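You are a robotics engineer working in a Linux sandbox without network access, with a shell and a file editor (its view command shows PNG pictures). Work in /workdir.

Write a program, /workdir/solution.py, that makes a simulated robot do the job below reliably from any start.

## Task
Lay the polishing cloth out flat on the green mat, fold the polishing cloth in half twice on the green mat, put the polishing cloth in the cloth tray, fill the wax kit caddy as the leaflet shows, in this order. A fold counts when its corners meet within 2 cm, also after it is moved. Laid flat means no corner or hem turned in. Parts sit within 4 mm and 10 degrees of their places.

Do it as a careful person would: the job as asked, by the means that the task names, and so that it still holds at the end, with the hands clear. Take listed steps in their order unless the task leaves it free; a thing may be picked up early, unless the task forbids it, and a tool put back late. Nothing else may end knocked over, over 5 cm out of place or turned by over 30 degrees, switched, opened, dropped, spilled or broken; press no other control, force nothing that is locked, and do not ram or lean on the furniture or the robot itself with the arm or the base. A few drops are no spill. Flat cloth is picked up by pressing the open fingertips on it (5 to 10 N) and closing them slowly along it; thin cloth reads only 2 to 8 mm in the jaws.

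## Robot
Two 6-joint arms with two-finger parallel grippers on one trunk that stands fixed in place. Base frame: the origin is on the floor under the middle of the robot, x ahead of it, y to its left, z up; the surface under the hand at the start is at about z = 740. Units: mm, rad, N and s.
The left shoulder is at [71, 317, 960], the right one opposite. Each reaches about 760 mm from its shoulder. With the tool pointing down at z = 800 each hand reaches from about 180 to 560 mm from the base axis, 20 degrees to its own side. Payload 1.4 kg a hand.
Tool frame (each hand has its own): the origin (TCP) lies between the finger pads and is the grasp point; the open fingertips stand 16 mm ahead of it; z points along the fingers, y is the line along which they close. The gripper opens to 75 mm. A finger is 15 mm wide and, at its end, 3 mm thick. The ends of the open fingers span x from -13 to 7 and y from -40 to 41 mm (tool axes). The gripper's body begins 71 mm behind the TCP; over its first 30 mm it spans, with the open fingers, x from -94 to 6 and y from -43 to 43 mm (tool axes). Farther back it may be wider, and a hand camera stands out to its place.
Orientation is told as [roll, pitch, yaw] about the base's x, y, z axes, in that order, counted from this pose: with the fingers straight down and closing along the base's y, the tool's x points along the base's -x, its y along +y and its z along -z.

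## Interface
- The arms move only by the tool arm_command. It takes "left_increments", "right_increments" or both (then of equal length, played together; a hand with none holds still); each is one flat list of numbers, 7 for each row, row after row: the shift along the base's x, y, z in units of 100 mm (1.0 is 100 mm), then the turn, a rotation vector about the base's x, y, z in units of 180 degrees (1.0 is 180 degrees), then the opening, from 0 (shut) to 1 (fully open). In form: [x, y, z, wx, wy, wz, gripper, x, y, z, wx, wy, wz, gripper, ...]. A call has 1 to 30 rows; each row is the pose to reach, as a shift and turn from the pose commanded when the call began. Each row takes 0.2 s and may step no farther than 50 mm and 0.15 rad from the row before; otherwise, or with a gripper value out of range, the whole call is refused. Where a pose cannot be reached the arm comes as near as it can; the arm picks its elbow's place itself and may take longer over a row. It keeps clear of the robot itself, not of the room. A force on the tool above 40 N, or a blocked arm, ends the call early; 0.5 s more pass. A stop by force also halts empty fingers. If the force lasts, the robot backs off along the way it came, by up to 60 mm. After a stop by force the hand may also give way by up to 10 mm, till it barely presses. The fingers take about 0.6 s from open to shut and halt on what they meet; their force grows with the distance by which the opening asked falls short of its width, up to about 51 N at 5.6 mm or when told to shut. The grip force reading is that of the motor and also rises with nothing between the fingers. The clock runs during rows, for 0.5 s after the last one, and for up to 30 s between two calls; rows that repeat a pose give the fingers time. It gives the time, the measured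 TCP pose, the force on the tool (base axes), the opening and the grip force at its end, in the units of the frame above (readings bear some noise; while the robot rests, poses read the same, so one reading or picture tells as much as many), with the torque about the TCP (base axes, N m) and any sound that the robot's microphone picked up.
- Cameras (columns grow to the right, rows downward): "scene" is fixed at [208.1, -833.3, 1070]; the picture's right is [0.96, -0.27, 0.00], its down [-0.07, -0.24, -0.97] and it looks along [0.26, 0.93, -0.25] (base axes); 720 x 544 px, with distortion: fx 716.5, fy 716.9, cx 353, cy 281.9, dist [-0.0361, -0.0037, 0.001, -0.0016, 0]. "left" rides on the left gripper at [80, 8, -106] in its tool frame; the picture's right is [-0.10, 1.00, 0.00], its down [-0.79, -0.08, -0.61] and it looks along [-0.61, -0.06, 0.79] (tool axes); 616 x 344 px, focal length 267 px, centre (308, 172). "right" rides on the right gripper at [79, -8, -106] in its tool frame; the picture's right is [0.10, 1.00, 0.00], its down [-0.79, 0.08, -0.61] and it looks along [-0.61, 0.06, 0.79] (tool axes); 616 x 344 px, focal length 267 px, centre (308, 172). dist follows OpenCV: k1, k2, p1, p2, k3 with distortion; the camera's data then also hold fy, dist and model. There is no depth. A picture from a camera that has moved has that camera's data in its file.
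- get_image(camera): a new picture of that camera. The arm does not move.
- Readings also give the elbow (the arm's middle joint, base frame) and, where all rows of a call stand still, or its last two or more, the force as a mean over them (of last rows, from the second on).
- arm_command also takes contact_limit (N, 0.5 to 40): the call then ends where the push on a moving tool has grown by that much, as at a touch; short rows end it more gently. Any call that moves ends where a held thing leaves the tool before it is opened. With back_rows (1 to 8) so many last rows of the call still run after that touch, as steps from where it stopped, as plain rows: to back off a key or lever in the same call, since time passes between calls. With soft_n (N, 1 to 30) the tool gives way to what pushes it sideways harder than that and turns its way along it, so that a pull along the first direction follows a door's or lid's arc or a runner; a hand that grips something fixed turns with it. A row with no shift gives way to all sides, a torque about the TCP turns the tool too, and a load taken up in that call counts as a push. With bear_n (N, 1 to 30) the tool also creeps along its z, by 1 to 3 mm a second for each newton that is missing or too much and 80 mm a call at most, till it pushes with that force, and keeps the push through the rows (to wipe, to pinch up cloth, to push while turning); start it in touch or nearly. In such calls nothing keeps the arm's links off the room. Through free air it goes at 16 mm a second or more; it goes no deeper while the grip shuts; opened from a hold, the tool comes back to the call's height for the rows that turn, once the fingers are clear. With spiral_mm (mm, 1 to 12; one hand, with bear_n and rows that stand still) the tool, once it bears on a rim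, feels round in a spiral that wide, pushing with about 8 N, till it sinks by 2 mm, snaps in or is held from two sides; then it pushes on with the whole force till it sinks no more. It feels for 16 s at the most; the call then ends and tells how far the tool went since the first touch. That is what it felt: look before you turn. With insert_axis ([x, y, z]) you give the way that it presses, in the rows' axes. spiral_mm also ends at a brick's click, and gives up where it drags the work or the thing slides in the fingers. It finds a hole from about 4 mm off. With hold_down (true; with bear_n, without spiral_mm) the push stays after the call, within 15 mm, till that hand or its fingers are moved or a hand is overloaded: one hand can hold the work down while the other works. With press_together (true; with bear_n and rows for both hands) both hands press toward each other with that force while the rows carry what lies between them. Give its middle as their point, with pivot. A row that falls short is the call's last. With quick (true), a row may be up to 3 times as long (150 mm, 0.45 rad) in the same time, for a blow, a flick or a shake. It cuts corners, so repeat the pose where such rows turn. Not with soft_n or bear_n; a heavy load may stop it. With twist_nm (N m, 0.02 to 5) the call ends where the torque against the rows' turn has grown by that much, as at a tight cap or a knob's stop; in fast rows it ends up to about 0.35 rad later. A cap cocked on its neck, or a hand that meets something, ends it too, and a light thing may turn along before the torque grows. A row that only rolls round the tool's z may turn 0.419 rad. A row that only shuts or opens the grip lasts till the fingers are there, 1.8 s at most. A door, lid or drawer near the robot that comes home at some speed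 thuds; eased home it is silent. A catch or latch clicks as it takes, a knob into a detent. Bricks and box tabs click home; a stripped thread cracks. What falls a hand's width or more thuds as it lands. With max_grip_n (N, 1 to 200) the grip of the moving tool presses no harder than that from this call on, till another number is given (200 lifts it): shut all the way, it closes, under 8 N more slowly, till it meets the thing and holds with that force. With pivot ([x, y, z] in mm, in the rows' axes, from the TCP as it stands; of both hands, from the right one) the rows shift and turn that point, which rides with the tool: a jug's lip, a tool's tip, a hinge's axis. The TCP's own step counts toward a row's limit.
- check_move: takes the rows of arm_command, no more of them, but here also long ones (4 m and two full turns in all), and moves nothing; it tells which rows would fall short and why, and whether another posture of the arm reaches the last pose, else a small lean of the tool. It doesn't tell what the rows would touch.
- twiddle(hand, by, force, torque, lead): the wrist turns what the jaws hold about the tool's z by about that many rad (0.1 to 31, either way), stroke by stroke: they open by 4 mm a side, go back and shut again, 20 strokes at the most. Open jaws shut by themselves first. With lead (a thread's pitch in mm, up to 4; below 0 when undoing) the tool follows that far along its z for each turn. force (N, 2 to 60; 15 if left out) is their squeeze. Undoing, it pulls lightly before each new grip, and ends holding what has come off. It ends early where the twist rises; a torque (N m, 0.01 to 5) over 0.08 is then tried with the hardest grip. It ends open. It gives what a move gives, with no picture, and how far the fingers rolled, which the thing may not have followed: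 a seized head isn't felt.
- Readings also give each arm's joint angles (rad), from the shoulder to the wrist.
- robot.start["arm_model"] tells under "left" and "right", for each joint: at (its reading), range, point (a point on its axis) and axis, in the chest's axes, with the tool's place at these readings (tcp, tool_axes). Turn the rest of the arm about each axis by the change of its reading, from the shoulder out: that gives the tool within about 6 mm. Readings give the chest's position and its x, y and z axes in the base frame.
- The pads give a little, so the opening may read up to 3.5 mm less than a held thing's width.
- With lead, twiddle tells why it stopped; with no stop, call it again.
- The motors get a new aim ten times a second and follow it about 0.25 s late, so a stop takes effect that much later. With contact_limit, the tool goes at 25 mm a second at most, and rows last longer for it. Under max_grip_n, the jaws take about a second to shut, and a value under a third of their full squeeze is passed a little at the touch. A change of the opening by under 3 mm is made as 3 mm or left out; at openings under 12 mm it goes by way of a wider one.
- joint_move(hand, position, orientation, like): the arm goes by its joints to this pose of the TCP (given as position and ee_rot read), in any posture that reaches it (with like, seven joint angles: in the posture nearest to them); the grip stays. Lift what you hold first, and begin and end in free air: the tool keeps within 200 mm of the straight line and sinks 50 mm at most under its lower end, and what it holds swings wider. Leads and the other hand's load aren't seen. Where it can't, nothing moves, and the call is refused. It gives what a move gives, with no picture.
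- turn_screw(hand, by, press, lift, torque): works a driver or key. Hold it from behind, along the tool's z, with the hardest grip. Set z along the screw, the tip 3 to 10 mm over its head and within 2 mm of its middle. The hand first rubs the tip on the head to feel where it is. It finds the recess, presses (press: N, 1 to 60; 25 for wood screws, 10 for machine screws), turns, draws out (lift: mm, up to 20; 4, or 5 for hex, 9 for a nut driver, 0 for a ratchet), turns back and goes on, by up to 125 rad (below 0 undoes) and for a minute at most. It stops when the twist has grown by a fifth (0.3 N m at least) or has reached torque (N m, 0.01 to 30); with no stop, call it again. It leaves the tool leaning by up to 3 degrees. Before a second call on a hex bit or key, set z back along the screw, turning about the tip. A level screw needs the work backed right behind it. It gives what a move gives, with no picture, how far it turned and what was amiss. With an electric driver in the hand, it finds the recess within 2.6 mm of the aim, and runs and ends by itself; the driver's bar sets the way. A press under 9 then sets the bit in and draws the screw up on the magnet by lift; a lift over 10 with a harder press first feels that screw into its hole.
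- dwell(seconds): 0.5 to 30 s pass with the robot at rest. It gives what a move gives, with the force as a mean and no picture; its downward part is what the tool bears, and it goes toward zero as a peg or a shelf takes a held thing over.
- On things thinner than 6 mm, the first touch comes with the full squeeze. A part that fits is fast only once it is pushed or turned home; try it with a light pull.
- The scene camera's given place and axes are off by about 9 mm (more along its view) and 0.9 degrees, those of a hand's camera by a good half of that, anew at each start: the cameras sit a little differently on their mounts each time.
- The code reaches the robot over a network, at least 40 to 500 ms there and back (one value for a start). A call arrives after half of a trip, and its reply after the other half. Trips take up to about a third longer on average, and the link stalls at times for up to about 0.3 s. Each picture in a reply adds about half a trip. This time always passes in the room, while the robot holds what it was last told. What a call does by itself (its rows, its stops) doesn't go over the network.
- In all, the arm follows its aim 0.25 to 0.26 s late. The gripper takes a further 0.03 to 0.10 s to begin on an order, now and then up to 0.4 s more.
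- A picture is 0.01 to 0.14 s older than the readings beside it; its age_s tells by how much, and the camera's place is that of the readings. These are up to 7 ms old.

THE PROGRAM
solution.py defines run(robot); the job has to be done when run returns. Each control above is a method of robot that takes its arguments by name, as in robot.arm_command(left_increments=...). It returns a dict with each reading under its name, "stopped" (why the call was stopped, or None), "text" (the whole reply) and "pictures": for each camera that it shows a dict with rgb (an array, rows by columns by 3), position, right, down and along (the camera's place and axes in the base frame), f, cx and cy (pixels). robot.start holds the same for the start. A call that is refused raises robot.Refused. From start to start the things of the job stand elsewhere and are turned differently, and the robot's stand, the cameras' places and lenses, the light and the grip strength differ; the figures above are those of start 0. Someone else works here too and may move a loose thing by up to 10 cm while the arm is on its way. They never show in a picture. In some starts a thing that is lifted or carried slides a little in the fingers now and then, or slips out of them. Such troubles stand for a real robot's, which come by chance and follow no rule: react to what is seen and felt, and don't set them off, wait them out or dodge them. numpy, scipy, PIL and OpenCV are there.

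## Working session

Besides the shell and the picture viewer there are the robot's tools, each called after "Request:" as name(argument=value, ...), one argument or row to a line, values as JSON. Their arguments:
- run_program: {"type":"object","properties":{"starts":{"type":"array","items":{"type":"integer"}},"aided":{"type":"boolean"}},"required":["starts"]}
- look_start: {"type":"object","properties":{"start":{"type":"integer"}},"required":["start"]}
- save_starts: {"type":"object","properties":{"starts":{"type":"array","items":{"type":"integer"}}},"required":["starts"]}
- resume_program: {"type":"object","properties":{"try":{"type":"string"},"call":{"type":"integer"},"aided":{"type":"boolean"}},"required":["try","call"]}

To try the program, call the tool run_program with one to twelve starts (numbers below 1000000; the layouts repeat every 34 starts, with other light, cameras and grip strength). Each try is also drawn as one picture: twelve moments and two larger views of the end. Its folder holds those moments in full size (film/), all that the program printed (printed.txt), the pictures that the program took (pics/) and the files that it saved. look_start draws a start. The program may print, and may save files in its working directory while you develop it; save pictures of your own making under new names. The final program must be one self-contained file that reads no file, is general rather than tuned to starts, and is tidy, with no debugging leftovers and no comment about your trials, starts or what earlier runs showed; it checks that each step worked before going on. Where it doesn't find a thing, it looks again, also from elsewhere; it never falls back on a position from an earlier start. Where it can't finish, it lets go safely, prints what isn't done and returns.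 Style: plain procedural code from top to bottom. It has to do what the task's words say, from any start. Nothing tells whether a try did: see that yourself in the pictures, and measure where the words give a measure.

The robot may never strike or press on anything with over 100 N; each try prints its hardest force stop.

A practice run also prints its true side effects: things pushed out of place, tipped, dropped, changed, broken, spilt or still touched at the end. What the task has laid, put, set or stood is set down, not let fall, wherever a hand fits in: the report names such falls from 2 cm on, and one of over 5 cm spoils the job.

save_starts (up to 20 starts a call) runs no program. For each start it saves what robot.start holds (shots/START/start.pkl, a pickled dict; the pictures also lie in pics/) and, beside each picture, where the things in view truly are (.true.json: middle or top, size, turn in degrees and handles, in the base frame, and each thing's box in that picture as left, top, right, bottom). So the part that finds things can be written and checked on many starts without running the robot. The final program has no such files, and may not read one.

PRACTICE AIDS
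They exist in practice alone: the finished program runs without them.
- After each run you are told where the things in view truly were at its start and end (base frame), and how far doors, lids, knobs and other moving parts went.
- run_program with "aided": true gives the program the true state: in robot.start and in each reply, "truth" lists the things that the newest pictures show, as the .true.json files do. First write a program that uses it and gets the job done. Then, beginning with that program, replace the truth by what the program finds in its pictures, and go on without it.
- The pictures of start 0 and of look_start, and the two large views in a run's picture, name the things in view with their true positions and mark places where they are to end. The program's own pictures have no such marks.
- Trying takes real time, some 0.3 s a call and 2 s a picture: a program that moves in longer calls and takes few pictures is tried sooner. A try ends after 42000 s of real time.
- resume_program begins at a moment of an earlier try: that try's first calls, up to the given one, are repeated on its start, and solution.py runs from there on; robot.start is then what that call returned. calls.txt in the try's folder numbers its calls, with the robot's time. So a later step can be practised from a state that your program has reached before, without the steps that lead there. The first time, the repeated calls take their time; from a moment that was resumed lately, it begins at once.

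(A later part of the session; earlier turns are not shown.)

```bash
cd /workdir; cat src/p7_kit_sight.py
```

```text
# ---------------------------------------------------------------- seeing the wax kit, the tray and the leaflet

# Tones are log red/green, log green/blue and log brightness, counted from those of the table's wood.
PALETTE = {"wood": [(0, 0, 0), (0, 0, -0.5)], "brown": [(0.14, 0.09, -0.25), (0.15, 0.08, -1.05)],
           "grey": [(-0.15, -0.31, -0.8), (-0.11, -0.25, -0.25), (-0.07, -0.2, -1.2)], "white": [(-0.17, -0.32, 0.3)],
           "green": [(-0.31, -0.26, -0.46)], "teal": [(-0.55, -0.2, -0.4), (-0.3, -0.02, -0.4)],
           "red": [(0.85, -0.16, -0.5), (0.52, -0.1, -0.5)], "pink": [(0.62, -0.5, -0.64), (0.36, -0.38, -0.7)],
           "purple": [(0.33, -1.17, -0.45), (0.22, -0.85, -0.4)], "yellow": [(0.02, 0.36, 0), (0.1, 0.72, -0.6)],
           "blue": [(-0.47, -0.69, -0.2)], "orange": [(0.4, 0.31, -0.28), (0.33, 0.1, -0.1)]}

# The parts in the leaflet's order. hole: x, y and radius in the caddy; grip: the height, width and force with which it
# is held; weight in N; bands: radius, lower and upper end and colour of each cylinder, the most telling one first.
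KIT = {
    "polish bottle": {"hole": (-80.0, 30.0, 22.0), "grip": (109, 24, 40), "weight": 1.6,
                      "bands": [(21, 22, 88, "red"), (16, 88, 97, "red"), (12, 97, 115, "grey"), (21, 0, 22, "red")]},
    "glass rinse bottle": {"hole": (-20.0, 30.0, 20.0), "grip": (104, 24, 40), "weight": 1.2,
                           "bands": [(19, 22, 84, "teal"), (15, 84, 93, "teal"), (12, 93, 110, "white"), (19, 0, 22, "teal")]},
    "tire gel bottle": {"hole": (38.0, 30.0, 18.0), "grip": (95, 24, 40), "weight": 0.9,
                        "bands": [(12, 85, 100, "yellow"), (17, 22, 77, "grey"), (14, 77, 85, "grey"), (17, 0, 22, "grey")]},
    "detailing brush": {"hole": (88.0, 30.0, 10.2), "grip": (115, 24, 40), "weight": 0.2,
                        "bands": [(9, 26, 55, "purple"), (8.4, 55, 80, "purple"), (9.2, 80, 100, "purple"), (12, 100, 125, None),
                                  (9, 0, 26, "purple")]},
    "car wax tin": {"hole": (-74.0, -28.0, 28.0), "grip": (42, 56, 30), "weight": 0.8,
                    "bands": [(27, 0, 36, "yellow"), (28, 36, 46, "yellow")]},
    "buffing pad": {"hole": (4.0, -28.0, 24.0), "grip": (48, 21, 20), "weight": 0.1,
                    "bands": [(23, 0, 26, "grey"), (22.5, 26, 30, "grey"), (11, 30, 55, "grey")]},
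    "waxing pad": {"hole": (76.0, -28.0, 24.0), "grip": (48, 21, 20), "weight": 0.1,
                   "bands": [(23, 0, 26, "pink"), (22.5, 26, 30, "grey"), (11, 30, 55, "grey")]}}
SEARCH_ORDER = ("polish bottle", "glass rinse bottle", "detailing brush", "car wax tin", "tire gel bottle", "waxing pad", "buffing pad")
CADDY_HALF, CADDY_TOP, HOLE_FLOOR, STAND_FLOOR = np.array([115.0, 66.0]), 770.0, 748.0, 744.0
TABLE_FRONT, TABLE_LEFT = -195.0, 675.0  # How far from the mat's middle a part can stand on the table.
KIT_MIDDLE, KIT_HALF = np.array([65.0, 380.0]), np.array([240.0, 260.0])  # The table beside the mat.
TRAY_HALF, TRAY_TOP = np.array([128.0, 113.0]), 768.0


def colour_shares(view):
    """How well each pixel matches each colour of the palette, from 0 to 1."""
    if "shares" not in view:
        red, green, blue = np.moveaxis(np.log(view["soft"]), -1, 0)
        tones = np.dstack([red - green, green - blue, np.log(view["soft"].mean(-1))])
        spots, wood = tones[::4, ::4][view["free"][::4, ::4] > 0], state["wood"][view["hand"]]
        for reach in (0.12, 0.08, 0.06):
            near = length(spots[:, :2] - wood[:2]) < reach
            wood = np.median(spots[near], 0) if near.mean() > 0.08 else wood
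        state["wood"][view["hand"]] = 0.8 * state["wood"][view["hand"]] + 0.2 * wood
        weights = np.array([1, 1, 0.2], np.float32)
        tones = ((tones - wood) * weights).astype(np.float32)
        distances = np.array([np.min([length(tones - np.float32(tone) * weights) for tone in PALETTE[colour]], 0) for colour in PALETTE])
        shares = np.exp((distances.min(0) - distances) / 0.025)
        warm, sunny, bright = np.moveaxis(tones / weights, -1, 0)
        view["shares"] = shares = dict(zip(PALETTE, shares / shares.sum(0)), dark=np.clip(-1.9 - bright / 0.3, 0, 1))
        gleam = np.clip((sunny - warm + 0.6 * np.minimum(bright, 0.25) - 0.11) / 0.06, 0, 1) * np.clip(bright / 0.05, 0, 1) * (warm > -0.12)
        shares["yellow"] = np.maximum(shares["yellow"], gleam)
    return view["shares"]


def best_fit(score, spread, rounds=9, count=60):
    """The numbers near zero that score best: random trials, drawn ever closer round the best ones."""
    random, middle, root = np.random.default_rng(0), np.zeros(len(spread)), np.diag(spread)
    for _ in range(rounds):
        trials = middle + random.normal(size=(count, len(spread))) @ root.T
        good = trials[np.argsort(-score(trials))[:count // 5]]
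        root = np.linalg.cholesky((good - middle).T @ (good - middle) / len(good) + 0.1 * root @ root.T)
        middle = good.mean(0)
    return middle


def colour_peaks(views, colour, z, radius, count):
    """The places at a height where the pictures show most of a colour."""
    cell, middle = 4.0, errors_of("mat")[:2]
    grid = table_grid(middle - (300, 600), middle + (520, 760), cell)
    points, total, number = at_height(grid, z), 0.0, 0.5
    for view in views:
        seen = sees(view, points)
        total, number = total + seen * sample(colour_shares(view)[colour], np.clip(project(view, points), -9, 9999)), number + seen
    blurred = [cv2.GaussianBlur(np.float32(total / number), (0, 0), size * radius / cell) for size in (0.5, 1.2)]
    score = (blurred[0] - blurred[1]) * (to_local("mat", grid)[..., 0] > TABLE_FRONT) * (to_local("mat", grid)[..., 1] < TABLE_LEFT)
    peaks = np.argwhere((score == cv2.dilate(score, np.ones((9, 9)))) & (score > 0.01))
    return grid[tuple(peaks[np.argsort(-score[tuple(peaks.T)])[:count]].T)]


def box_corners(half, top):
    return np.array(list(itertools.product((-half[0], half[0]), (-half[1], half[1]), (TABLE_Z, top))))


def find_solid(views, colours, corners, places, yaws):
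    """Place and turn of a convex thing of these colours, searched from some places and turns on; or None."""
    maps = [np.float32((2 * sum(colour_shares(view)[colour] for colour in colours) - 0.8) * view["free"])[::2, ::2] for view in views]

    def cover(poses):
        total, area = np.zeros(len(poses)), np.zeros(len(poses))
        points = at_height(poses, 0)[:, None] + corners @ np.swapaxes(turn(2, poses[:, 2]), 1, 2)
        for view, values in zip(views, maps):
            depth = (points - view["place"]) @ view["axes"][:, 2]
            for index, pixels in enumerate(project(view, points) / 2):
                if depth[index].min() > 40:
                    mask = cv2.fillConvexPoly(np.zeros(values.shape, np.uint8), cv2.convexHull(np.int32(pixels * 16)), 1, shift=4)
                    pixel_area = (2 * depth[index].mean() / view["f"]) ** 2
                    total[index] += pixel_area * cv2.mean(values, mask)[0] * cv2.countNonZero(mask)
                    area[index] += pixel_area * cv2.countNonZero(mask & view["free"][::2, ::2])
        return total, area

    size, starts = length(corners[:, :2]).max(), np.array([(*xy, yaw + errors_of("mat")[2]) for xy in places for yaw in yaws])
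    if not len(starts):
        return None
    start = starts[np.argmax(cover(starts)[0])]
    pose = start + best_fit(lambda changes: cover(start + changes)[0], (size / 6, size / 6, 10 * DEG), 9, 40)
    total, area = cover(pose[None])
    log("   solid", colours, to_local("mat", pose), "yaw %.1f" % (pose[2] / DEG), "match %.2f" % (total / area)[0], "area %.2f" % (area[0] / size ** 2))  #DEV
    return pose if total > 0.45 * area and area > 1.5 * size ** 2 else None


def find_tray(views):
    pose = find_solid(views, ["blue"], box_corners(TRAY_HALF, TRAY_TOP), colour_peaks(views, "blue", TRAY_TOP, 90, 3), np.arange(-30, 31, 15) * DEG)
    if pose is not None:
        state["fixtures"]["tray"] = (at_height(pose, (TABLE_Z + TRAY_TOP) / 2), turn(2, pose[2]), np.r_[TRAY_HALF, (TRAY_TOP - TABLE_Z) / 2])
    return pose is not None


def find_leaflet(views):
    """The leaflet leans back on a prop; both are kept as boards that the arms stay clear of."""
    corners = np.array([(x, y, z) for y in (-210, 210) for x, z in ((-96, TABLE_Z), (34, 1005), (96, TABLE_Z))])
    pose = find_solid(views, ["white", "grey"], corners, from_local("mat", table_grid((300, -150), (451, 201), 50).reshape(-1, 2)), np.array([-15, 0, 15]) * DEG)
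    if pose is not None:
        for name, low in (("leaflet", corners[0]), ("prop", corners[2])):
            edge = corners[1] - low
            state["fixtures"][name] = (at_height(pose, 0) + turn(2, pose[2]) @ ((low + edge / 2) * (1, 0, 1)),
                                       turn(2, pose[2]) @ turn(1, np.arctan2(edge[0], edge[2])), np.array([5, 214, length(edge) / 2 + 4]))
    return pose is not None


def under_leaflet(point):
    """Whether a point lies under the leaflet or behind it, where its drawings of the parts seem to be."""
    centre, axes, half = state["fixtures"]["leaflet"]
    return abs((point - centre) @ axes[:, 1]) < half[1] and (at_height(point, TABLE_Z) - centre) @ axes[:, 0] > -12


def bands_of(name):
    """The bands of a part, without what is sunk into the caddy."""
    sunk = CADDY_TOP - HOLE_FLOOR if name in state["seated"] else 0
    return [(radius, max(low, sunk), high, colour) for radius, low, high, colour in KIT[name]["bands"] if high > sunk]


def band_gaps(place, ways, name, feet, axes):
    """For each pose of a part and each ray: how far the ray passes outside of the part, and the band that it meets first."""
    radius, low, high = np.float32([band[:3] for band in bands_of(name)]).T[:, :, None, None]
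    origin, ways, axes = np.float32(place - feet), np.float32(ways), np.float32(axes)
    height, rise = np.sum(origin * axes, 1, keepdims=True), axes @ ways.T + 1e-6
    flat = np.maximum(1 - rise ** 2, 1e-5)
    closest = (height * rise - origin @ ways.T) / flat
    miss = np.maximum(np.sum(origin ** 2, 1, keepdims=True) - height ** 2 - flat * closest ** 2, 0)
    first, last = np.minimum((low - height) / rise, (high - height) / rise), np.maximum((low - height) / rise, (high - height) / rise)
    gaps = np.sqrt(miss + flat * (np.clip(closest, first, last) - closest) ** 2) - radius
    entry = np.where(gaps < 0, np.maximum(first, closest - np.sqrt(np.maximum(radius ** 2 - miss, 0) / flat)), np.inf)
    return gaps.min(0), entry.argmin(0)


def behind_parts(view, ways, ignore=()):
    """Whether these rays meet a known part."""
    hidden = np.zeros(len(ways), bool)
    for name, part in state["parts"].items():
        if name not in ignore:
            hidden |= band_gaps(view["place"], ways, name, part["foot"][None], part["axis"][None])[0][0] < 2.5
    return hidden


def part_patch(view, name, foot, axis, margin, most):
    """Rays through the pixels round a part, what each of them tells for each band, and the area that each stands for."""
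    pixels = table_grid((0, 0), view["free"].shape[::-1], 1)
    coarse = band_gaps(view["place"], unit(rays(view, pixels[::4, ::4])).reshape(-1, 3), name, foot[None], axis[None])[0]
    depth = (foot + 40 * axis - view["place"]) @ view["axes"][:, 2]
    near = cv2.resize(np.uint8(coarse < margin).reshape(pixels[::4, ::4].shape[:2]), None, fx=4, fy=4, interpolation=cv2.INTER_NEAREST)
    stride = max(1, int(np.sqrt(near.sum() / most) + 0.5))
    column, row = pixels[::stride, ::stride][(near & view["free"])[::stride, ::stride] * (depth > 30) > 0].T
    ways, shares = unit(rays(view, np.c_[column, row])), {colour: share[row, column] for colour, share in colour_shares(view).items()}
    pale = shares["grey"] + shares["white"]
    shares.update(grey=np.maximum(pale - 0.5 * shares["white"], shares["dark"] * (shares["wood"] + shares["yellow"])), white=pale,
                  red=shares["red"] + shares["pink"], pink=shares["pink"] + 0.5 * shares["red"])
    lettered = "bottle" in name or "tin" in name
    votes = np.array([0 * pale if colour is None else np.maximum(2 * shares[colour], 0.95 * lettered * pale) - 1
                      for _, _, _, colour in bands_of(name)])
    if foot[2] < HOLE_FLOOR and bands_of(name)[-1][1] == 0:
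        votes[-1] = np.maximum(votes[-1], 0)  # On the table, a bottle's foot mirrors the wood, and the brush's is in its stand.
    free = ~behind_parts(view, ways, (name,))
    return view["place"], ways[free], votes[:, free], (stride * depth / view["f"]) ** 2


def fit_part(views, name, foot, axis, shifts, turns=(), most=1500):
    """The pose near a guess at which a part fits the pictures best, and how well, from -1 to 1.

    shifts and turns are the vectors by which the guess may be off; it turns about the part's grip.
    """
    shifts, turns, grip = np.reshape(shifts, (-1, 3)), np.reshape(turns, (-1, 3)), KIT[name]["grip"][0]
    patches = [part_patch(view, name, foot, axis, 8 + 2 * length(shifts).max() + 150 * length(turns).max(initial=0), most) for view in views]
    patches = [patch for patch in patches if len(patch[1])]

    def poses(numbers):
        axes = spun(numbers[:, len(shifts):] @ turns) @ axis
        return foot + numbers[:, :len(shifts)] @ shifts + grip * (axis - axes), axes

    def score(numbers):
        total = -2.0 * np.sum(numbers ** 2, 1)
        for place, ways, votes, area in patches:
            gaps, bands = band_gaps(place, ways, name, *poses(numbers))
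            total += area * np.sum((gaps < 0) * votes[bands, np.arange(len(ways))], 1)
        return total

    feet, axes = poses(best_fit(score, np.ones(len(shifts) + len(turns)), 5 + len(shifts) + len(turns), 20 + 10 * len(shifts))[None])
    whole, own, halo = np.zeros(2), np.zeros(2), np.zeros(2)
    telling = np.array([band[3] == bands_of(name)[0][3] for band in bands_of(name)])
    for place, ways, votes, area in patches:
        gaps, bands = (result[0] for result in band_gaps(place, ways, name, feet, axes))
        inside, ring = (gaps < 0) * votes[bands, np.arange(len(ways))], (gaps > 3) & (gaps < 8)
        whole += area * np.sum([inside, np.abs(inside)], 1)
        own += area * np.sum([inside, np.abs(inside)] * telling[bands], 1)
        halo += area * np.sum([ring & (votes[0] > 0.6), ring], 1)
    match = min(whole[0] / (whole[1] + 150), own[0] / (own[1] + 50) + 0.3 + (bands_of(name)[0][3] == "grey")) - halo[0] / (halo[1] + 1)
    return feet[0], axes[0], match


def note_part(name, foot, axis=UP):
    state["parts"][name] = {"foot": foot, "axis": axis}
    if name == "detailing brush" and foot[2] == STAND_FLOOR:
        state["fixtures"]["stand"] = (at_height(foot, TABLE_Z + 15), np.eye(3), np.array([32, 32, 15.0]))


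def astray_poses(views, name):
    """Guesses for a part that has fallen: on the caddy, leaning in its hole, or lying."""
    radius, low, high, colour = KIT[name]["bands"][0]
    middle, widest = (low + high) / 2, max(band[0] for band in KIT[name]["bands"])
    poses = [(at_height(xy, CADDY_TOP), UP) for xy in colour_peaks(views, colour, CADDY_TOP + middle, radius, 4)
             if box_distance(at_height(xy, CADDY_TOP), state["fixtures"]["caddy"]) < 5]
    ways = at_height(heading(np.arange(6) * np.pi / 3), 0)
    poses += [(at_height(hole_of(name), CADDY_TOP - 8), unit(UP + 0.35 * way)) for way in ways]
    for rest in (TABLE_Z, CADDY_TOP - 5):
        poses += [(at_height(xy, rest + widest) - middle * way, way) for xy in colour_peaks(views, colour, rest + widest, radius, 3) for way in ways
                  if (box_distance(at_height(xy, CADDY_TOP), state["fixtures"]["caddy"]) < 5) == (rest > TABLE_Z)]
    return poses


def free_turns(axis, angle):
    """The turns by which the guess of a part that does not stand upright may be off."""
    sideways = unit(np.cross(UP, axis))
    return [] if axis[2] == 1 else [angle * np.cross(axis, sideways), angle * sideways * max(axis[2], 0.3)]


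def find_part(views, name, fallen=False):
    """Search the pictures for a part that stands on the table, or that may have fallen. A doubtful find is kept as a hint."""
    radius, low, high, colour = KIT[name]["bands"][0]
    rest, middle = STAND_FLOOR if name == "detailing brush" else TABLE_Z, (low + high) / 2
    state["parts"].pop(name, None)
    if name == "buffing pad" and "waxing pad" not in state["parts"]:
        return False  # From above the pads look alike, so the pink one has to be known first.
    poses = [(at_height(xy, rest), UP) for xy in colour_peaks(views, colour, rest + middle, radius, 8 if colour == "grey" else 4)]
    fits = [fit_part(views, name, foot, axis, 12 * np.eye(3)[:2], free_turns(axis, 0.25), 400)
            for foot, axis in poses + (astray_poses(views, name) if fallen else [])]
    fits = [(match - 0.05 * (axis[2] < 1), foot, axis) for foot, axis, match in fits if not under_leaflet(foot + middle * axis)
            and all(part_distance(foot + middle * axis, other, part["foot"], part["axis"]) > 5 for other, part in state["parts"].items())]
    log("   part", name, [(round(float(match), 2), to_local("mat", foot).round().tolist(), int(foot[2]), round(float(axis[2]), 2)) for match, foot, axis in sorted(fits, key=lambda fit: -fit[0])[:3]])  #DEV
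    match, foot, axis = max(fits, key=lambda fit: fit[0], default=(-1, None, None))
    if match > 0.45:
        note_part(name, foot, axis)
    elif match > -0.3:
        state["hints"][name] = foot[:2]
    return match > 0.45


def caddy_outline(view):
    """Points on the holes' rims and on the caddy's outline as the view has it, each with a point on its lighter side."""
    points, lighter = [], []
    for x, y, radius in (part["hole"] for part in KIT.values()):
        out = heading(np.linspace(0, 2 * np.pi, int(1.2 * radius) + 6, endpoint=False))
        points.append(at_height((x, y) + radius * out, CADDY_TOP))
        lighter.append(out)
    for out in heading(np.arange(4) * np.pi / 2):
        reach, width = np.abs(out) @ CADDY_HALF, np.abs(across(out)) @ CADDY_HALF
        side = reach * out + np.arange(6 - width, width - 5, 7.0)[:, None] * across(out)
        points.append(at_height(side, TABLE_Z if to_local("caddy", view["place"]) @ out > reach else CADDY_TOP))
        lighter.append(np.tile(out, (len(side), 1)))
    points, lighter = np.vstack(points), np.vstack(lighter)
    return [at_height(from_local("caddy", points[:, :2] + shift), points[:, 2]) for shift in (0, lighter)]


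def caddy_edges(view, reach):
    """The caddy's outline points for which the picture has an edge within reach, that edge's pixels and normals, and their share."""
    points, beside = caddy_outline(view)
    shown = sees(view, points) & ~behind_parts(view, unit(points - view["place"]))
    points, beside = points[shown], beside[shown]
    pixels = project(view, points)
    along = unit(project(view, points + np.cross(UP, beside - points)) - pixels)
    normals = across(along) * np.sign(np.sum(across(along) * (project(view, beside) - pixels), 1))[:, None]
    steps = np.arange(-reach - 1, reach + 1.01, 0.25)
    shade = np.log(sample(view["soft"], pixels[:, None] + steps[:, None] * normals[:, None]).sum(-1))
    rise = shade[:, 8:] - shade[:, :-8]
    pixels = pixels + steps[4:-4][np.argmax(rise - 0.004 * np.abs(steps[4:-4]), 1)][:, None] * normals
    brown = np.maximum(*[sample(colour_shares(view)["brown"], pixels + step * normals) for step in (-2.5, 2.5)])
    found = (rise.max(1) > 0.1) & (brown > 0.5)
    return points[found], pixels[found], normals[found], found.sum() / max(len(found), 60)


def register_on_caddy(view, least=0.43, reach=6):
    """Correct a picture's camera and the caddy's place by the caddy's edges. Tells whether they are where they were expected."""
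    kept = state["estimate"].copy(), state["doubt"].copy(), view["place"], view["axes"]
    for reach, gates in ((reach, (reach, reach / 2)), (2.5, (2.5, 1.2))):
        points, pixels, normals, _ = caddy_edges(view, reach)
        local = at_height(to_local("caddy", points), points[:, 2])
        state["estimate"], state["doubt"], view["place"], view["axes"] = kept[0].copy(), kept[1].copy(), *kept[2:]
        points = at_height(from_local("caddy", local[:, :2]), local[:, 2])
        if not register(view, "caddy", lambda moved: np.sum((project(moved, points) - pixels) * normals, 1), (8, *gates)):
            break
    else:
        log("    caddy share %.2f" % caddy_edges(view, 1)[3])  #DEV
        if caddy_edges(view, 1)[3] > least:
            note_caddy()
            return True
    state["estimate"], state["doubt"], view["place"], view["axes"] = kept
    return False


def hole_of(name):
    return from_local("caddy", KIT[name]["hole"][:2])


def note_caddy():
    state["fixtures"]["caddy"] = (at_height(errors_of("caddy"), (TABLE_Z + CADDY_TOP) / 2), turn(2, errors_of("caddy")[2]),
                                  np.r_[CADDY_HALF, (CADDY_TOP - TABLE_Z) / 2])
    for name in state["seated"]:
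        note_part(name, at_height(hole_of(name), HOLE_FLOOR))


def find_caddy(views):
    """Search the pictures for the caddy; its holes tell which way round it stands."""
    pose = find_solid(views, ["brown"], box_corners(CADDY_HALF, CADDY_TOP), colour_peaks(views, "brown", CADDY_TOP, 66, 6), np.arange(0, 180, 15) * DEG)
    if pose is None:
        return False
    tried = []
    for view, yaw in itertools.product(views, (0, np.pi)):
        place_target("caddy", pose + (0, 0, yaw), (5, 5, 2 * DEG))
        note_caddy()
        tried.append((len(caddy_edges(view, 3)[0]), yaw, view))
    for _, yaw, view in sorted(tried, key=lambda trial: -trial[0])[:4]:
        place_target("caddy", pose + (0, 0, yaw), (5, 5, 2 * DEG))
        note_caddy()
        if register_on_caddy(view, 0.6):
            return True
    return False


def survey_kit(names, caddy, middle, half, fallen=False):
    """Look over a patch of the table till these parts, and the caddy if asked for, are found. Gives what is still missing."""
    points = middle + table_grid(-half, half + 1, 40).reshape(-1, 2)
    views, shown, missing = [], np.zeros(len(points)), [name for name in SEARCH_ORDER if name in names] + ["caddy"] * caddy
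    state["floor"], state["hints"] = 960.0, {}
    for number in range(11):
        hinted = [name for name in missing if name in state["hints"] and number % 2]
        if hinted:
            hint = state["hints"].pop(hinted[number // 2 % len(hinted)])
            wanted, places = hint + table_grid((-30, -30), (31, 31), 30).reshape(-1, 2), hint + 230 * heading(np.arange(7) * 0.9)
            wish = at_height(places[np.argsort(np.abs(length(places - SHOULDER["left"][:2]) - 330))[number // 2 % 3]], 1060)
        else:
            wanted = points[shown == shown.min()]
            wanted = wanted[length(wanted - wanted[np.argmax(length(wanted - middle))]) < 380]
            wish = at_height(wanted.mean(0) + 110 * heading(np.pi + 2.4 * (number // 3)), 1170)
        views = views[-4:] + [look_from("left", np.vstack([at_height(wanted, z) for z in (TABLE_Z, 840)]), wish, FULL_OPENING)]
        register_on_mat(views[-1])
        shown += (sees(views[-1], at_height(points, TABLE_Z)) & sees(views[-1], at_height(points, 840))) + 0.3 * (length(points[:, None] - wanted).min(1) == 0)
        if np.mean(shown >= 1) > 0.85 or number >= 3:
            missing = [name for name in missing if not (find_caddy(views) if name == "caddy" else find_part(views, name, fallen))]
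            missing = [name for name in missing if name not in hinted or not find_part(views[-1:], name, fallen)]
        if not missing:
            break
    return missing


def survey_room(views):
    """Find the leaflet, the tray and the kit, so that the arms can keep clear of them."""
    behind = at_height(from_local("mat", table_grid((250, -250), (351, 251), 100).reshape(-1, 2)), 870)
    for back in (0, 80, 160):
        if find_leaflet(views):
            break
        views.append(look_from(near_hand(), behind, mat_points()[8] + (-100 - back, 0, 420), FULL_OPENING))
    else:
        raise GiveUp("the leaflet was not found")
    survey_tray()
    park("right")
    missing = survey_kit(KIT, True, from_local("mat", KIT_MIDDLE), KIT_HALF)
    log("MISSING", missing)  #DEV


def survey_tray():
    views, middle = [], at_height(from_local("mat", (0, -355)), TRAY_TOP)
    for reach, back in ((140, 60), (200, 130), (260, 0)):
        views.append(look_from("right", middle + box_corners((reach, reach), TRAY_TOP) * (1, 1, 0), middle + (-back, 0, 420), FULL_OPENING))
        register_on_mat(views[-1])
        if find_tray(views):
            return
    raise GiveUp("the cloth tray was not found")
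```

```bash
cd /workdir; cat dev/v22.py dev/v11.py; ls runs/035_start96 | head; ls runs/035_start96/pics | head -100 | tr '\n' ' '; sed -n 255,270p runs/035_start96/log.txt | cut -c1-200
```

```text
from load import *
run=sys.argv[1]; V={v['number']:v for v in load(run)}; L=S.LAYOUTS[int(run.split('start')[1])%34]; conv=mat_offset(run)
ims=[]
for n in map(int,sys.argv[3].split(',')):
    v=V[n]; im=v['rgb'].copy(); im[v['free']==0]//=2
    p=project(v,at_height(conv(np.array(L[sys.argv[2]])),770)); cv2.circle(im,tp(p),30,(255,0,255),1)
    ims.append(label(im,f"{n} {v['place'].round()}"))
show(ims,3,scale=0.8)
# python3 v11.py RUN start n1,n2,.. cols scale [x0 x1 y0 y1]: whole pictures
from load import *
V=load(f'{sys.argv[1]}_start{sys.argv[2]}'); c=list(map(int,sys.argv[6:10])) if len(sys.argv)>6 else [0,616,0,344]
show([label(V[int(n)-1]['rgb'][c[2]:c[3],c[0]:c[1]].copy(),f"{n} {V[int(n)-1].get('tag','')}") for n in sys.argv[3].split(',')],int(sys.argv[4]),'m',float(sys.argv[5]))
calls.txt
film
film.png
log.txt
pics
printed.txt
solution.py
views.pkl
000_left.json 000_left.png 000_right.json 000_right.png 000_scene.json 000_scene.png 001_left.json 001_left.png 002_right.json 002_right.png 006_right.json 006_right.png 008_right.json 008_right.png 011_right.json 011_right.png 013_right.json 013_right.png 016_left.json 016_left.png 018_left.json 018_left.png 020_left.json 020_left.png 023_left.json 023_left.png 026_right.json 026_right.png 030_left.json 030_left.png 032_left.json 032_left.png 035_left.json 035_left.png 038_left.json 038_left.png 046_left.json 046_left.png 048_left.json 048_left.png 058_left.json 058_left.png 064_left.json 064_left.png 071_left.json 071_left.png 075_left.json 075_left.png 078_left.json 078_left.png 084_left.json 084_left.png 086_left.json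 086_left.png 091_left.json 091_left.png 095_left.json 095_left.png 097_left.json 097_left.png 104_left.json 104_left.png 106_left.json 106_left.png 111_left.json 111_left.png 115_left.json 115_left.png 117_left.json 117_left.png 125_left.json 125_left.png 127_left.json 127_left.png 130_left.json 130_left.png 132_left.json 132_left.png 138_left.json 138_left.png 144_left.json 144_left.png 148_left.json 148_left.png 152_left.json 152_left.png 154_left.json 154_left.png 156_left.json 156_left.png 159_left.json 159_left.png 161_left.json 161_left.png 164_left.json 164_left.png 166_left.json 166_left.png 175_left.json 175_left.png  216.4   682   left 19 rows to [540.7 175.2 859.8] off [9.6 0.8 9. ] F [1.5, -1.3, -0.9] w 23.9  
 216.4   682 SINK detailing brush foot [-3.9  0.1] z 754.4 lean [ 14.1 -14.1]
 217.9   688   left 4 rows to [541.1 175.  845.9] off [ 8.9 -0.5 17.6] F [0.4, -0.6, 3.5] w 23.9  
 217.9   688 SINK detailing brush foot [-2.  1.] z 749.3 lean [ 14.1 -14.1]
 217.9   689   picture 39 left MB 278
 217.9   690 HELD detailing brush match 0.86 foot shift [-2.4 -0.4  2.6] along 1.3 turn [ 0.1 -1.7 -0.2]
 217.9   690 HELD detailing brush match 0.85 foot shift [ 0.1  0.  -0.2] along 0.0 turn [ 0.   0.1 -0. ]
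 217.9   690 LOW detailing brush [0.7 2.1] 749.3216125159491
 221.3   701   left 9 rows to [549.8 174.8 862.9] off [2.5 0.4 3.9] F [-2.8, 0.7, -0.5] w 43.0  
 223.1   708   left 5 rows to [548.8 173.3 916.1] off [-0.7  1.9 -3.6] F [-1.7, 0.4, -3.3] w 43.0  
 223.1   710   picture 40 left MB 278
 223.1   710 SEATED detailing brush match -0.01 off [ -0.2   0.3 -11.9]
 223.1   710 SEATED detailing brush match 0.00 off [-0. -0. -0.]
 227.1   720   left 13 rows to [468.7 145.9 940.7] off [0.1 0.8 3. ] F [-3.6, 3.1, 0.0] w 75.0  
 227.1   721   picture 41 left MB 278
 227.1   721     caddy points 65 of 66 rms 0.29 surprise 3.2 shift [0.4 1.4 1.4] turn [ 0.3 -0.1 -0.3]
```

```bash
cd /workdir; cat src/p1_model.py; cat src/x_dev.py
```

```text
"""Spread, fold and stow the polishing cloth, then fill the wax kit caddy.

Lengths are in mm and angles in rad, in the base frame. Poses are true poses: the errors of
the arms and of the hand cameras are estimated from the mat, the caddy and the fingertips.
"""
import itertools
import pickle, resource, sys, time  #DEV

import cv2
import numpy as np
from scipy.ndimage import gaussian_filter1d, maximum_filter1d, minimum_filter1d
from scipy.optimize import least_squares
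from scipy.spatial import cKDTree
from scipy.spatial.transform import Rotation

DEG = np.pi / 180
UP = np.array([0.0, 0.0, 1.0])
HANDS = ("left", "right")
OTHER = {"left": "right", "right": "left"}

# The robot.
SHOULDER = {"left": np.array([60.0, 300.0, 960.0]), "right": np.array([60.0, -300.0, 960.0])}
UPPER_ARM, FOREARM, FOREARM_BEND = 264.0, np.hypot(245, 60), np.arctan2(60, 245)
WRIST_TO_TCP = np.array([44.0, 0.0, 166.3])
TOOL_DOWN = np.diag([-1.0, 1.0, -1.0])
JOINT_LOW = np.array([-2.5, -1.536, 0.035, -1.536, -1.536, -2.059])
JOINT_HIGH = np.array([2.5, 2.059, 3.054, 1.536, 1.536, 2.059])
LINK_MASS = np.array([0.15, 1.47, 0.98, 0.47, 0.4, 0.7])
STIFFNESS = np.array([80.0, 80, 80, 10, 10, 10])
FRICTION_LAG = np.array([0.22, 0.42, 0.55, 0.40, 0.45, 0.40]) * DEG
GEAR_PLAY = np.array([0.15, 0.04, 0.02, 0.02, 0.07, 0.05]) * DEG
EXTRA_TILTS = np.arange(-60, 96, 2.5) * DEG
FULL_OPENING = 75.0
TIP_AHEAD = 16.0
# A finger from its tip on: z in the tool frame, x of its curved back, its thickness.
FINGER_PROFILE = np.array([[16, -6.5, 3], [5, -15, 4.6], [-5, -22.3, 6.5], [-12, -26, 8.2], [-26, -36, 14],
                           [-40, -49, 20], [-52, -66, 23], [-63, -94, 24]])

# Errors of one arm: joint offsets, sag per N m, play under gravity, shift and lean of its
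# foot, shift and turn of its camera. Both arms, the mat and the caddy share one estimate.
OFFSET, SAG, PLAY = slice(0, 6), slice(6, 12), slice(12, 18)
SHIFT, LEAN, CAMERA_SHIFT, CAMERA_TURN = slice(18, 21), slice(21, 24), slice(24, 27), slice(27, 30)
ERROR_MEAN = np.r_[np.zeros(6), np.array([0, .03, .1, .2, 0, 0, 0, 0, 0, .1, .1, .35]) * DEG, np.zeros(12)]
ERROR_SPREAD = np.r_[np.array([.7, 1, 1.5, 2, 2, 2.5, 0, .1, .15, .4, .3, 0, 0, .05, .08, .2, .15, .3]) * DEG,
                     7, 3, 3, .3 * DEG, .6 * DEG, 0, 3.5, 3.5, 3.5, np.full(3, .45 * DEG)]
SLOTS = {"left": slice(0, 30), "right": slice(30, 60), "mat": slice(60, 63), "caddy": slice(63, 66)}

# The things of the job.
TABLE_Z, MAT_Z = 740.0, 743.0
MAT_HALF = np.array([180.0, 210.0])
SHORT, LONG, DIAGONAL = 300.0, 360.0, 469.0
PINCH_PUSH, BRUSH_PUSH, RIDGE_OPENING, WIDE_RIDGE = 8.0, 6.0, 48.0, 56.0
TIP_INSET, FLAP, EDGE = 30.0, 14.0, 11.0

state = {}


class GiveUp(Exception):
    """The job cannot be carried on."""


def log(*words):  #DEV
    with np.printoptions(precision=1, suppress=True, linewidth=200), open("log.txt", "a") as f:  #DEV
        print("%6.1f %5d" % (state["reading"]["time_s"], time.time() - state["t0"]), *words, file=f)  #DEV


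# ---------------------------------------------------------------- geometry

def turn(axis, angle):
    """Rotation matrices about the x (0), y (1) or z (2) axis."""
    angle = np.asarray(angle, float)
    matrix = np.zeros(angle.shape + (3, 3))
    i, j = (axis + 1) % 3, (axis + 2) % 3
    matrix[..., axis, axis] = 1
    matrix[..., i, i] = matrix[..., j, j] = np.cos(angle)
    matrix[..., j, i] = np.sin(angle)
    matrix[..., i, j] = -np.sin(angle)
    return matrix


def spun(vector):
    return Rotation.from_rotvec(vector).as_matrix()


def turn_between(first, second):
    return Rotation.from_matrix(second @ first.T).as_rotvec()


def apply(matrix, vector):
    return np.einsum("...ij,...j->...i", matrix, vector)


def length(vector):
    return np.linalg.norm(vector, axis=-1)


def unit(vector):
    vector = np.asarray(vector, float)
    return vector / (length(vector)[..., None] + 1e-9)


def bearing(vector):
    return np.arctan2(vector[..., 1], vector[..., 0])


def heading(angle):
    return np.stack([np.cos(angle), np.sin(angle)], -1)


def wrapped(angle):
    return (angle + np.pi) % (2 * np.pi) - np.pi


def across(vector):
    return np.stack([-vector[..., 1], vector[..., 0]], -1)


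def at_height(xy, z):
    xy = np.asarray(xy, float)[..., :2]
    return np.concatenate([xy, np.broadcast_to(np.asarray(z, float)[..., None], xy.shape[:-1] + (1,))], -1)


def combinations(*choices):
    """One flat array for each argument, together holding every combination."""
    return [grid.ravel() for grid in np.meshgrid(*choices, indexing="ij")]


def tool_turn(yaw, tilt=0.0, side=0.0, spin=0.0):
    """Tool axes: fingers down and facing yaw, then tilted forward, to the side, and spun."""
    return turn(2, yaw) @ turn(1, -np.asarray(tilt)) @ turn(0, side) @ turn(2, spin) @ TOOL_DOWN


# ---------------------------------------------------------------- arm model

def chain(hand, q):
    """Joint places, joint axes, TCP and tool axes of a flawless arm."""
    frame = turn(2, q[..., 0])
    place = SHOULDER[hand] + np.zeros(q.shape[:-1] + (3,))
    places, axes = [place], [frame[..., 2]]
    steps = (((20, 0, 0), 1, 0), ((0, 0, UPPER_ARM), 1, np.pi / 2), ((245, 0, 60), 1, np.pi / 2),
             ((0, 0, -74), 0, 0), ((0, 0, 0), 2, 0))
    for joint, (link, axis, zero) in enumerate(steps, 1):
        place = place + frame @ np.array(link, float)
        frame = frame @ turn(axis, q[..., joint] - zero)
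        places.append(place)
        axes.append(frame[..., axis])
    frame = frame @ TOOL_DOWN
    return np.stack(places, -2), np.stack(axes, -2), place + frame @ WRIST_TO_TCP, frame


def solve_chain(hand, position, axes):
    """Joint angles of a flawless arm; not a number where the pose is too far."""
    wrist = position - axes @ WRIST_TO_TCP - SHOULDER[hand]
    swing = bearing(wrist)
    rest = turn(2, -swing) @ axes @ TOOL_DOWN
    pitch = np.arctan2(rest[..., 0, 2], rest[..., 2, 2])
    out = length(wrist[..., :2]) - 20 + 74 * np.sin(pitch)
    up = wrist[..., 2] + 74 * np.cos(pitch)
    span = np.hypot(out, up)
    with np.errstate(invalid="ignore"):
        shoulder = np.arctan2(out, up) - np.arccos((UPPER_ARM ** 2 + span ** 2 - FOREARM ** 2) / (2 * UPPER_ARM * span))
        elbow = np.arccos((span ** 2 - UPPER_ARM ** 2 - FOREARM ** 2) / (2 * UPPER_ARM * FOREARM)) + FOREARM_BEND
    return np.stack([swing, shoulder, elbow, pitch - shoulder - elbow + np.pi,
                     -np.arcsin(np.clip(rest[..., 1, 2], -1, 1)), np.arctan2(rest[..., 1, 0], rest[..., 1, 1])], -1)


def gravity_torque(hand, q):
    places, axes, _, tool = chain(hand, q)
    centres = (places + np.concatenate([places[..., 1:, :], places[..., 5:, :]], -2)) / 2
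    centres[..., 5, :] += tool @ np.array([5.0, 0.0, 70.0])
    weight = 9.81e-3 * LINK_MASS[:, None]
    moment = np.flip(np.cumsum(np.flip(weight * centres, -2), -2), -2) - np.cumsum(weight[::-1], 0)[::-1] * places
    return np.sum(np.cross(UP, moment) * axes, -1)


def yielding(hand, q, force, point=(0.0, 0.0, TIP_AHEAD)):
    """How far the motors' aims lie beyond q when a point that rides with the tool pushes with this force."""
    places, axes, position, tool = chain(hand, q)
    return 1e-3 * apply(np.cross(axes, (position + tool @ point)[..., None, :] - places), force) / STIFFNESS


def errors_of(name):
    return state["estimate"][SLOTS[name]]


def joint_error(hand, q):
    errors, torque = errors_of(hand), gravity_torque(hand, q)
    return errors[OFFSET] + errors[SAG] * torque + errors[PLAY] * np.tanh(torque / 0.05)


def true_pose(hand, q, sense=0.0):
    """Where the tool is when the motors read q; sense is the way that each joint last went."""
    errors = errors_of(hand)
    _, _, position, axes = chain(hand, q + joint_error(hand, q) - GEAR_PLAY * sense)
    lean = spun(errors[LEAN])
    return SHOULDER[hand] + errors[SHIFT] + (position - SHOULDER[hand]) @ lean.T, lean @ axes


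def motor_angles(hand, position, axes):
    errors = errors_of(hand)
    lean = spun(errors[LEAN])
    q = solve_chain(hand, SHOULDER[hand] + (position - SHOULDER[hand] - errors[SHIFT]) @ lean, lean.T @ axes)
    return q - joint_error(hand, q - errors[OFFSET])


def slack(q):
    """How far the joints are from their ends and the arm from being stretched; below 0 is out of reach."""
    ends = np.minimum(q - JOINT_LOW, JOINT_HIGH - q).min(-1) - 0.035
    return np.nan_to_num(np.minimum(ends, (q[..., 2] - FOREARM_BEND - 0.3) / 2), nan=-1.0)


def camera_pose(hand, position, axes):
    errors, (place, turned) = errors_of(hand), state["mount"][hand]
    return position + axes @ (place + errors[CAMERA_SHIFT]), axes @ spun(errors[CAMERA_TURN]) @ turned


def read_angles(hand):
    angles, sign = state["reading"][hand + "_joint angles"], 1 if hand == "left" else -1
    return np.array([-sign * angles[0], angles[1], angles[3], angles[4], sign * (angles[5] - np.pi / 2), sign * angles[6]])


def read_sense(hand):
    return np.tanh((state["aim"][hand] - read_angles(hand)) / 0.004)


def tool_pose(hand):
    return true_pose(hand, read_angles(hand), read_sense(hand))


def jaw_width(hand):
    return state["reading"][hand + "_grip_width"]


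def wake(robot):
    """Take over the start readings; nothing is known yet of the room."""
    state.clear()
    state.update(robot=robot, reading=robot.start, aim={}, goal={}, sense={}, push={}, grip={}, mount={}, lens={},
                 load={}, holding={}, parts={}, hints={}, fixtures={}, seated=[], wood={hand: np.array([0.19, 0.35, 5.0]) for hand in HANDS})
    state["t0"], state["pictures"] = time.time(), []  #DEV
    state["estimate"] = np.r_[ERROR_MEAN, ERROR_MEAN, np.zeros(6)]
    state["doubt"] = np.diag(np.r_[ERROR_SPREAD, ERROR_SPREAD, np.zeros(6)] ** 2)
    for hand in HANDS:
        q, picture = read_angles(hand), robot.start["pictures"][hand]
        _, _, position, axes = chain(hand, q)
        state["aim"][hand], state["goal"][hand], state["sense"][hand], state["push"][hand] = q, q, np.zeros(6), np.zeros(3)
        state["grip"][hand] = jaw_width(hand)
        state["mount"][hand] = (axes.T @ (picture["position"] - position), axes.T @ given_axes(picture))
        state["lens"][hand] = (picture["f"], np.array([picture["cx"], picture["cy"]]), picture["rgb"].shape[1::-1])


def given_axes(picture):
    return Rotation.from_matrix(np.array([picture["right"], picture["down"], picture["along"]]).T).as_matrix()


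def dump(name="views"):
    keep = [{k: v for k, v in view.items() if k not in ("soft", "shares", "rgb", "free")} for view in state["pictures"]]
    pickle.dump({"views": keep, **{k: v for k, v in state.items() if k not in ("robot", "pictures", "reading")}, "reading": {k: v for k, v in state["reading"].items() if k != "pictures"}}, open(name + ".pkl", "wb"))


def truth(name, cam="scene"):
    r = state["robot"].get_image(camera=cam)
    for t in r.get("truth", []):
        if t["name"] == name:
            return t


def layout():
    if "layout" in state:
        return state["layout"]
    things = {t["name"]: t for t in state["robot"].start["truth"]}
    return min(LAYOUTS, key=lambda s: sum(length(np.array(things[k]["centre"][:2]) - v) for k, v in LAYOUTS[s].items() if k in things))


def from_true(xy):
    return from_local("mat", np.asarray(xy, float)[..., :2] - LAYOUTS[layout()]["cloth tray"] - (0, 355))


def true_room():
    x, y, yaw = errors_of("mat")
    state["parts"] = {}
    for name in KIT:
        note_part(name, at_height(from_true(LAYOUTS[layout()][name]), 744 if "brush" in name else 740))
    state["fixtures"]["tray"] = (at_height(from_local("mat", (0, -355)), 754), turn(2, yaw), np.array([128, 113, 14.0]))
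    state["fixtures"]["leaflet"] = (np.array([x + 228 + 65 + 40, y - 30, 872 - 20]), turn(1, 0.46), np.array([45, 260, 150.0]))


def cloth_truth(tag="", cams=("scene", "right", "left")):
    t = None
    for cam in cams:
        t = t or truth("polishing cloth", cam)
    if t is None:
        return None
    c = np.array(t["own_corners"])
    log("TRUTH", tag, np.c_[c[:, :2] - LAYOUTS[layout()]["cloth tray"] - (0, 355), c[:, 2] - 743].astype(int).tolist(), "open", t["lies_open"], "top", t["top_z"] - 743, "sides", length(c - np.roll(c, -1, 0)).round(), "diag", length(c[:2] - c[2:]).round())
    state.setdefault("truths", []).append((len(state["pictures"]), tag, t))
    return t
```

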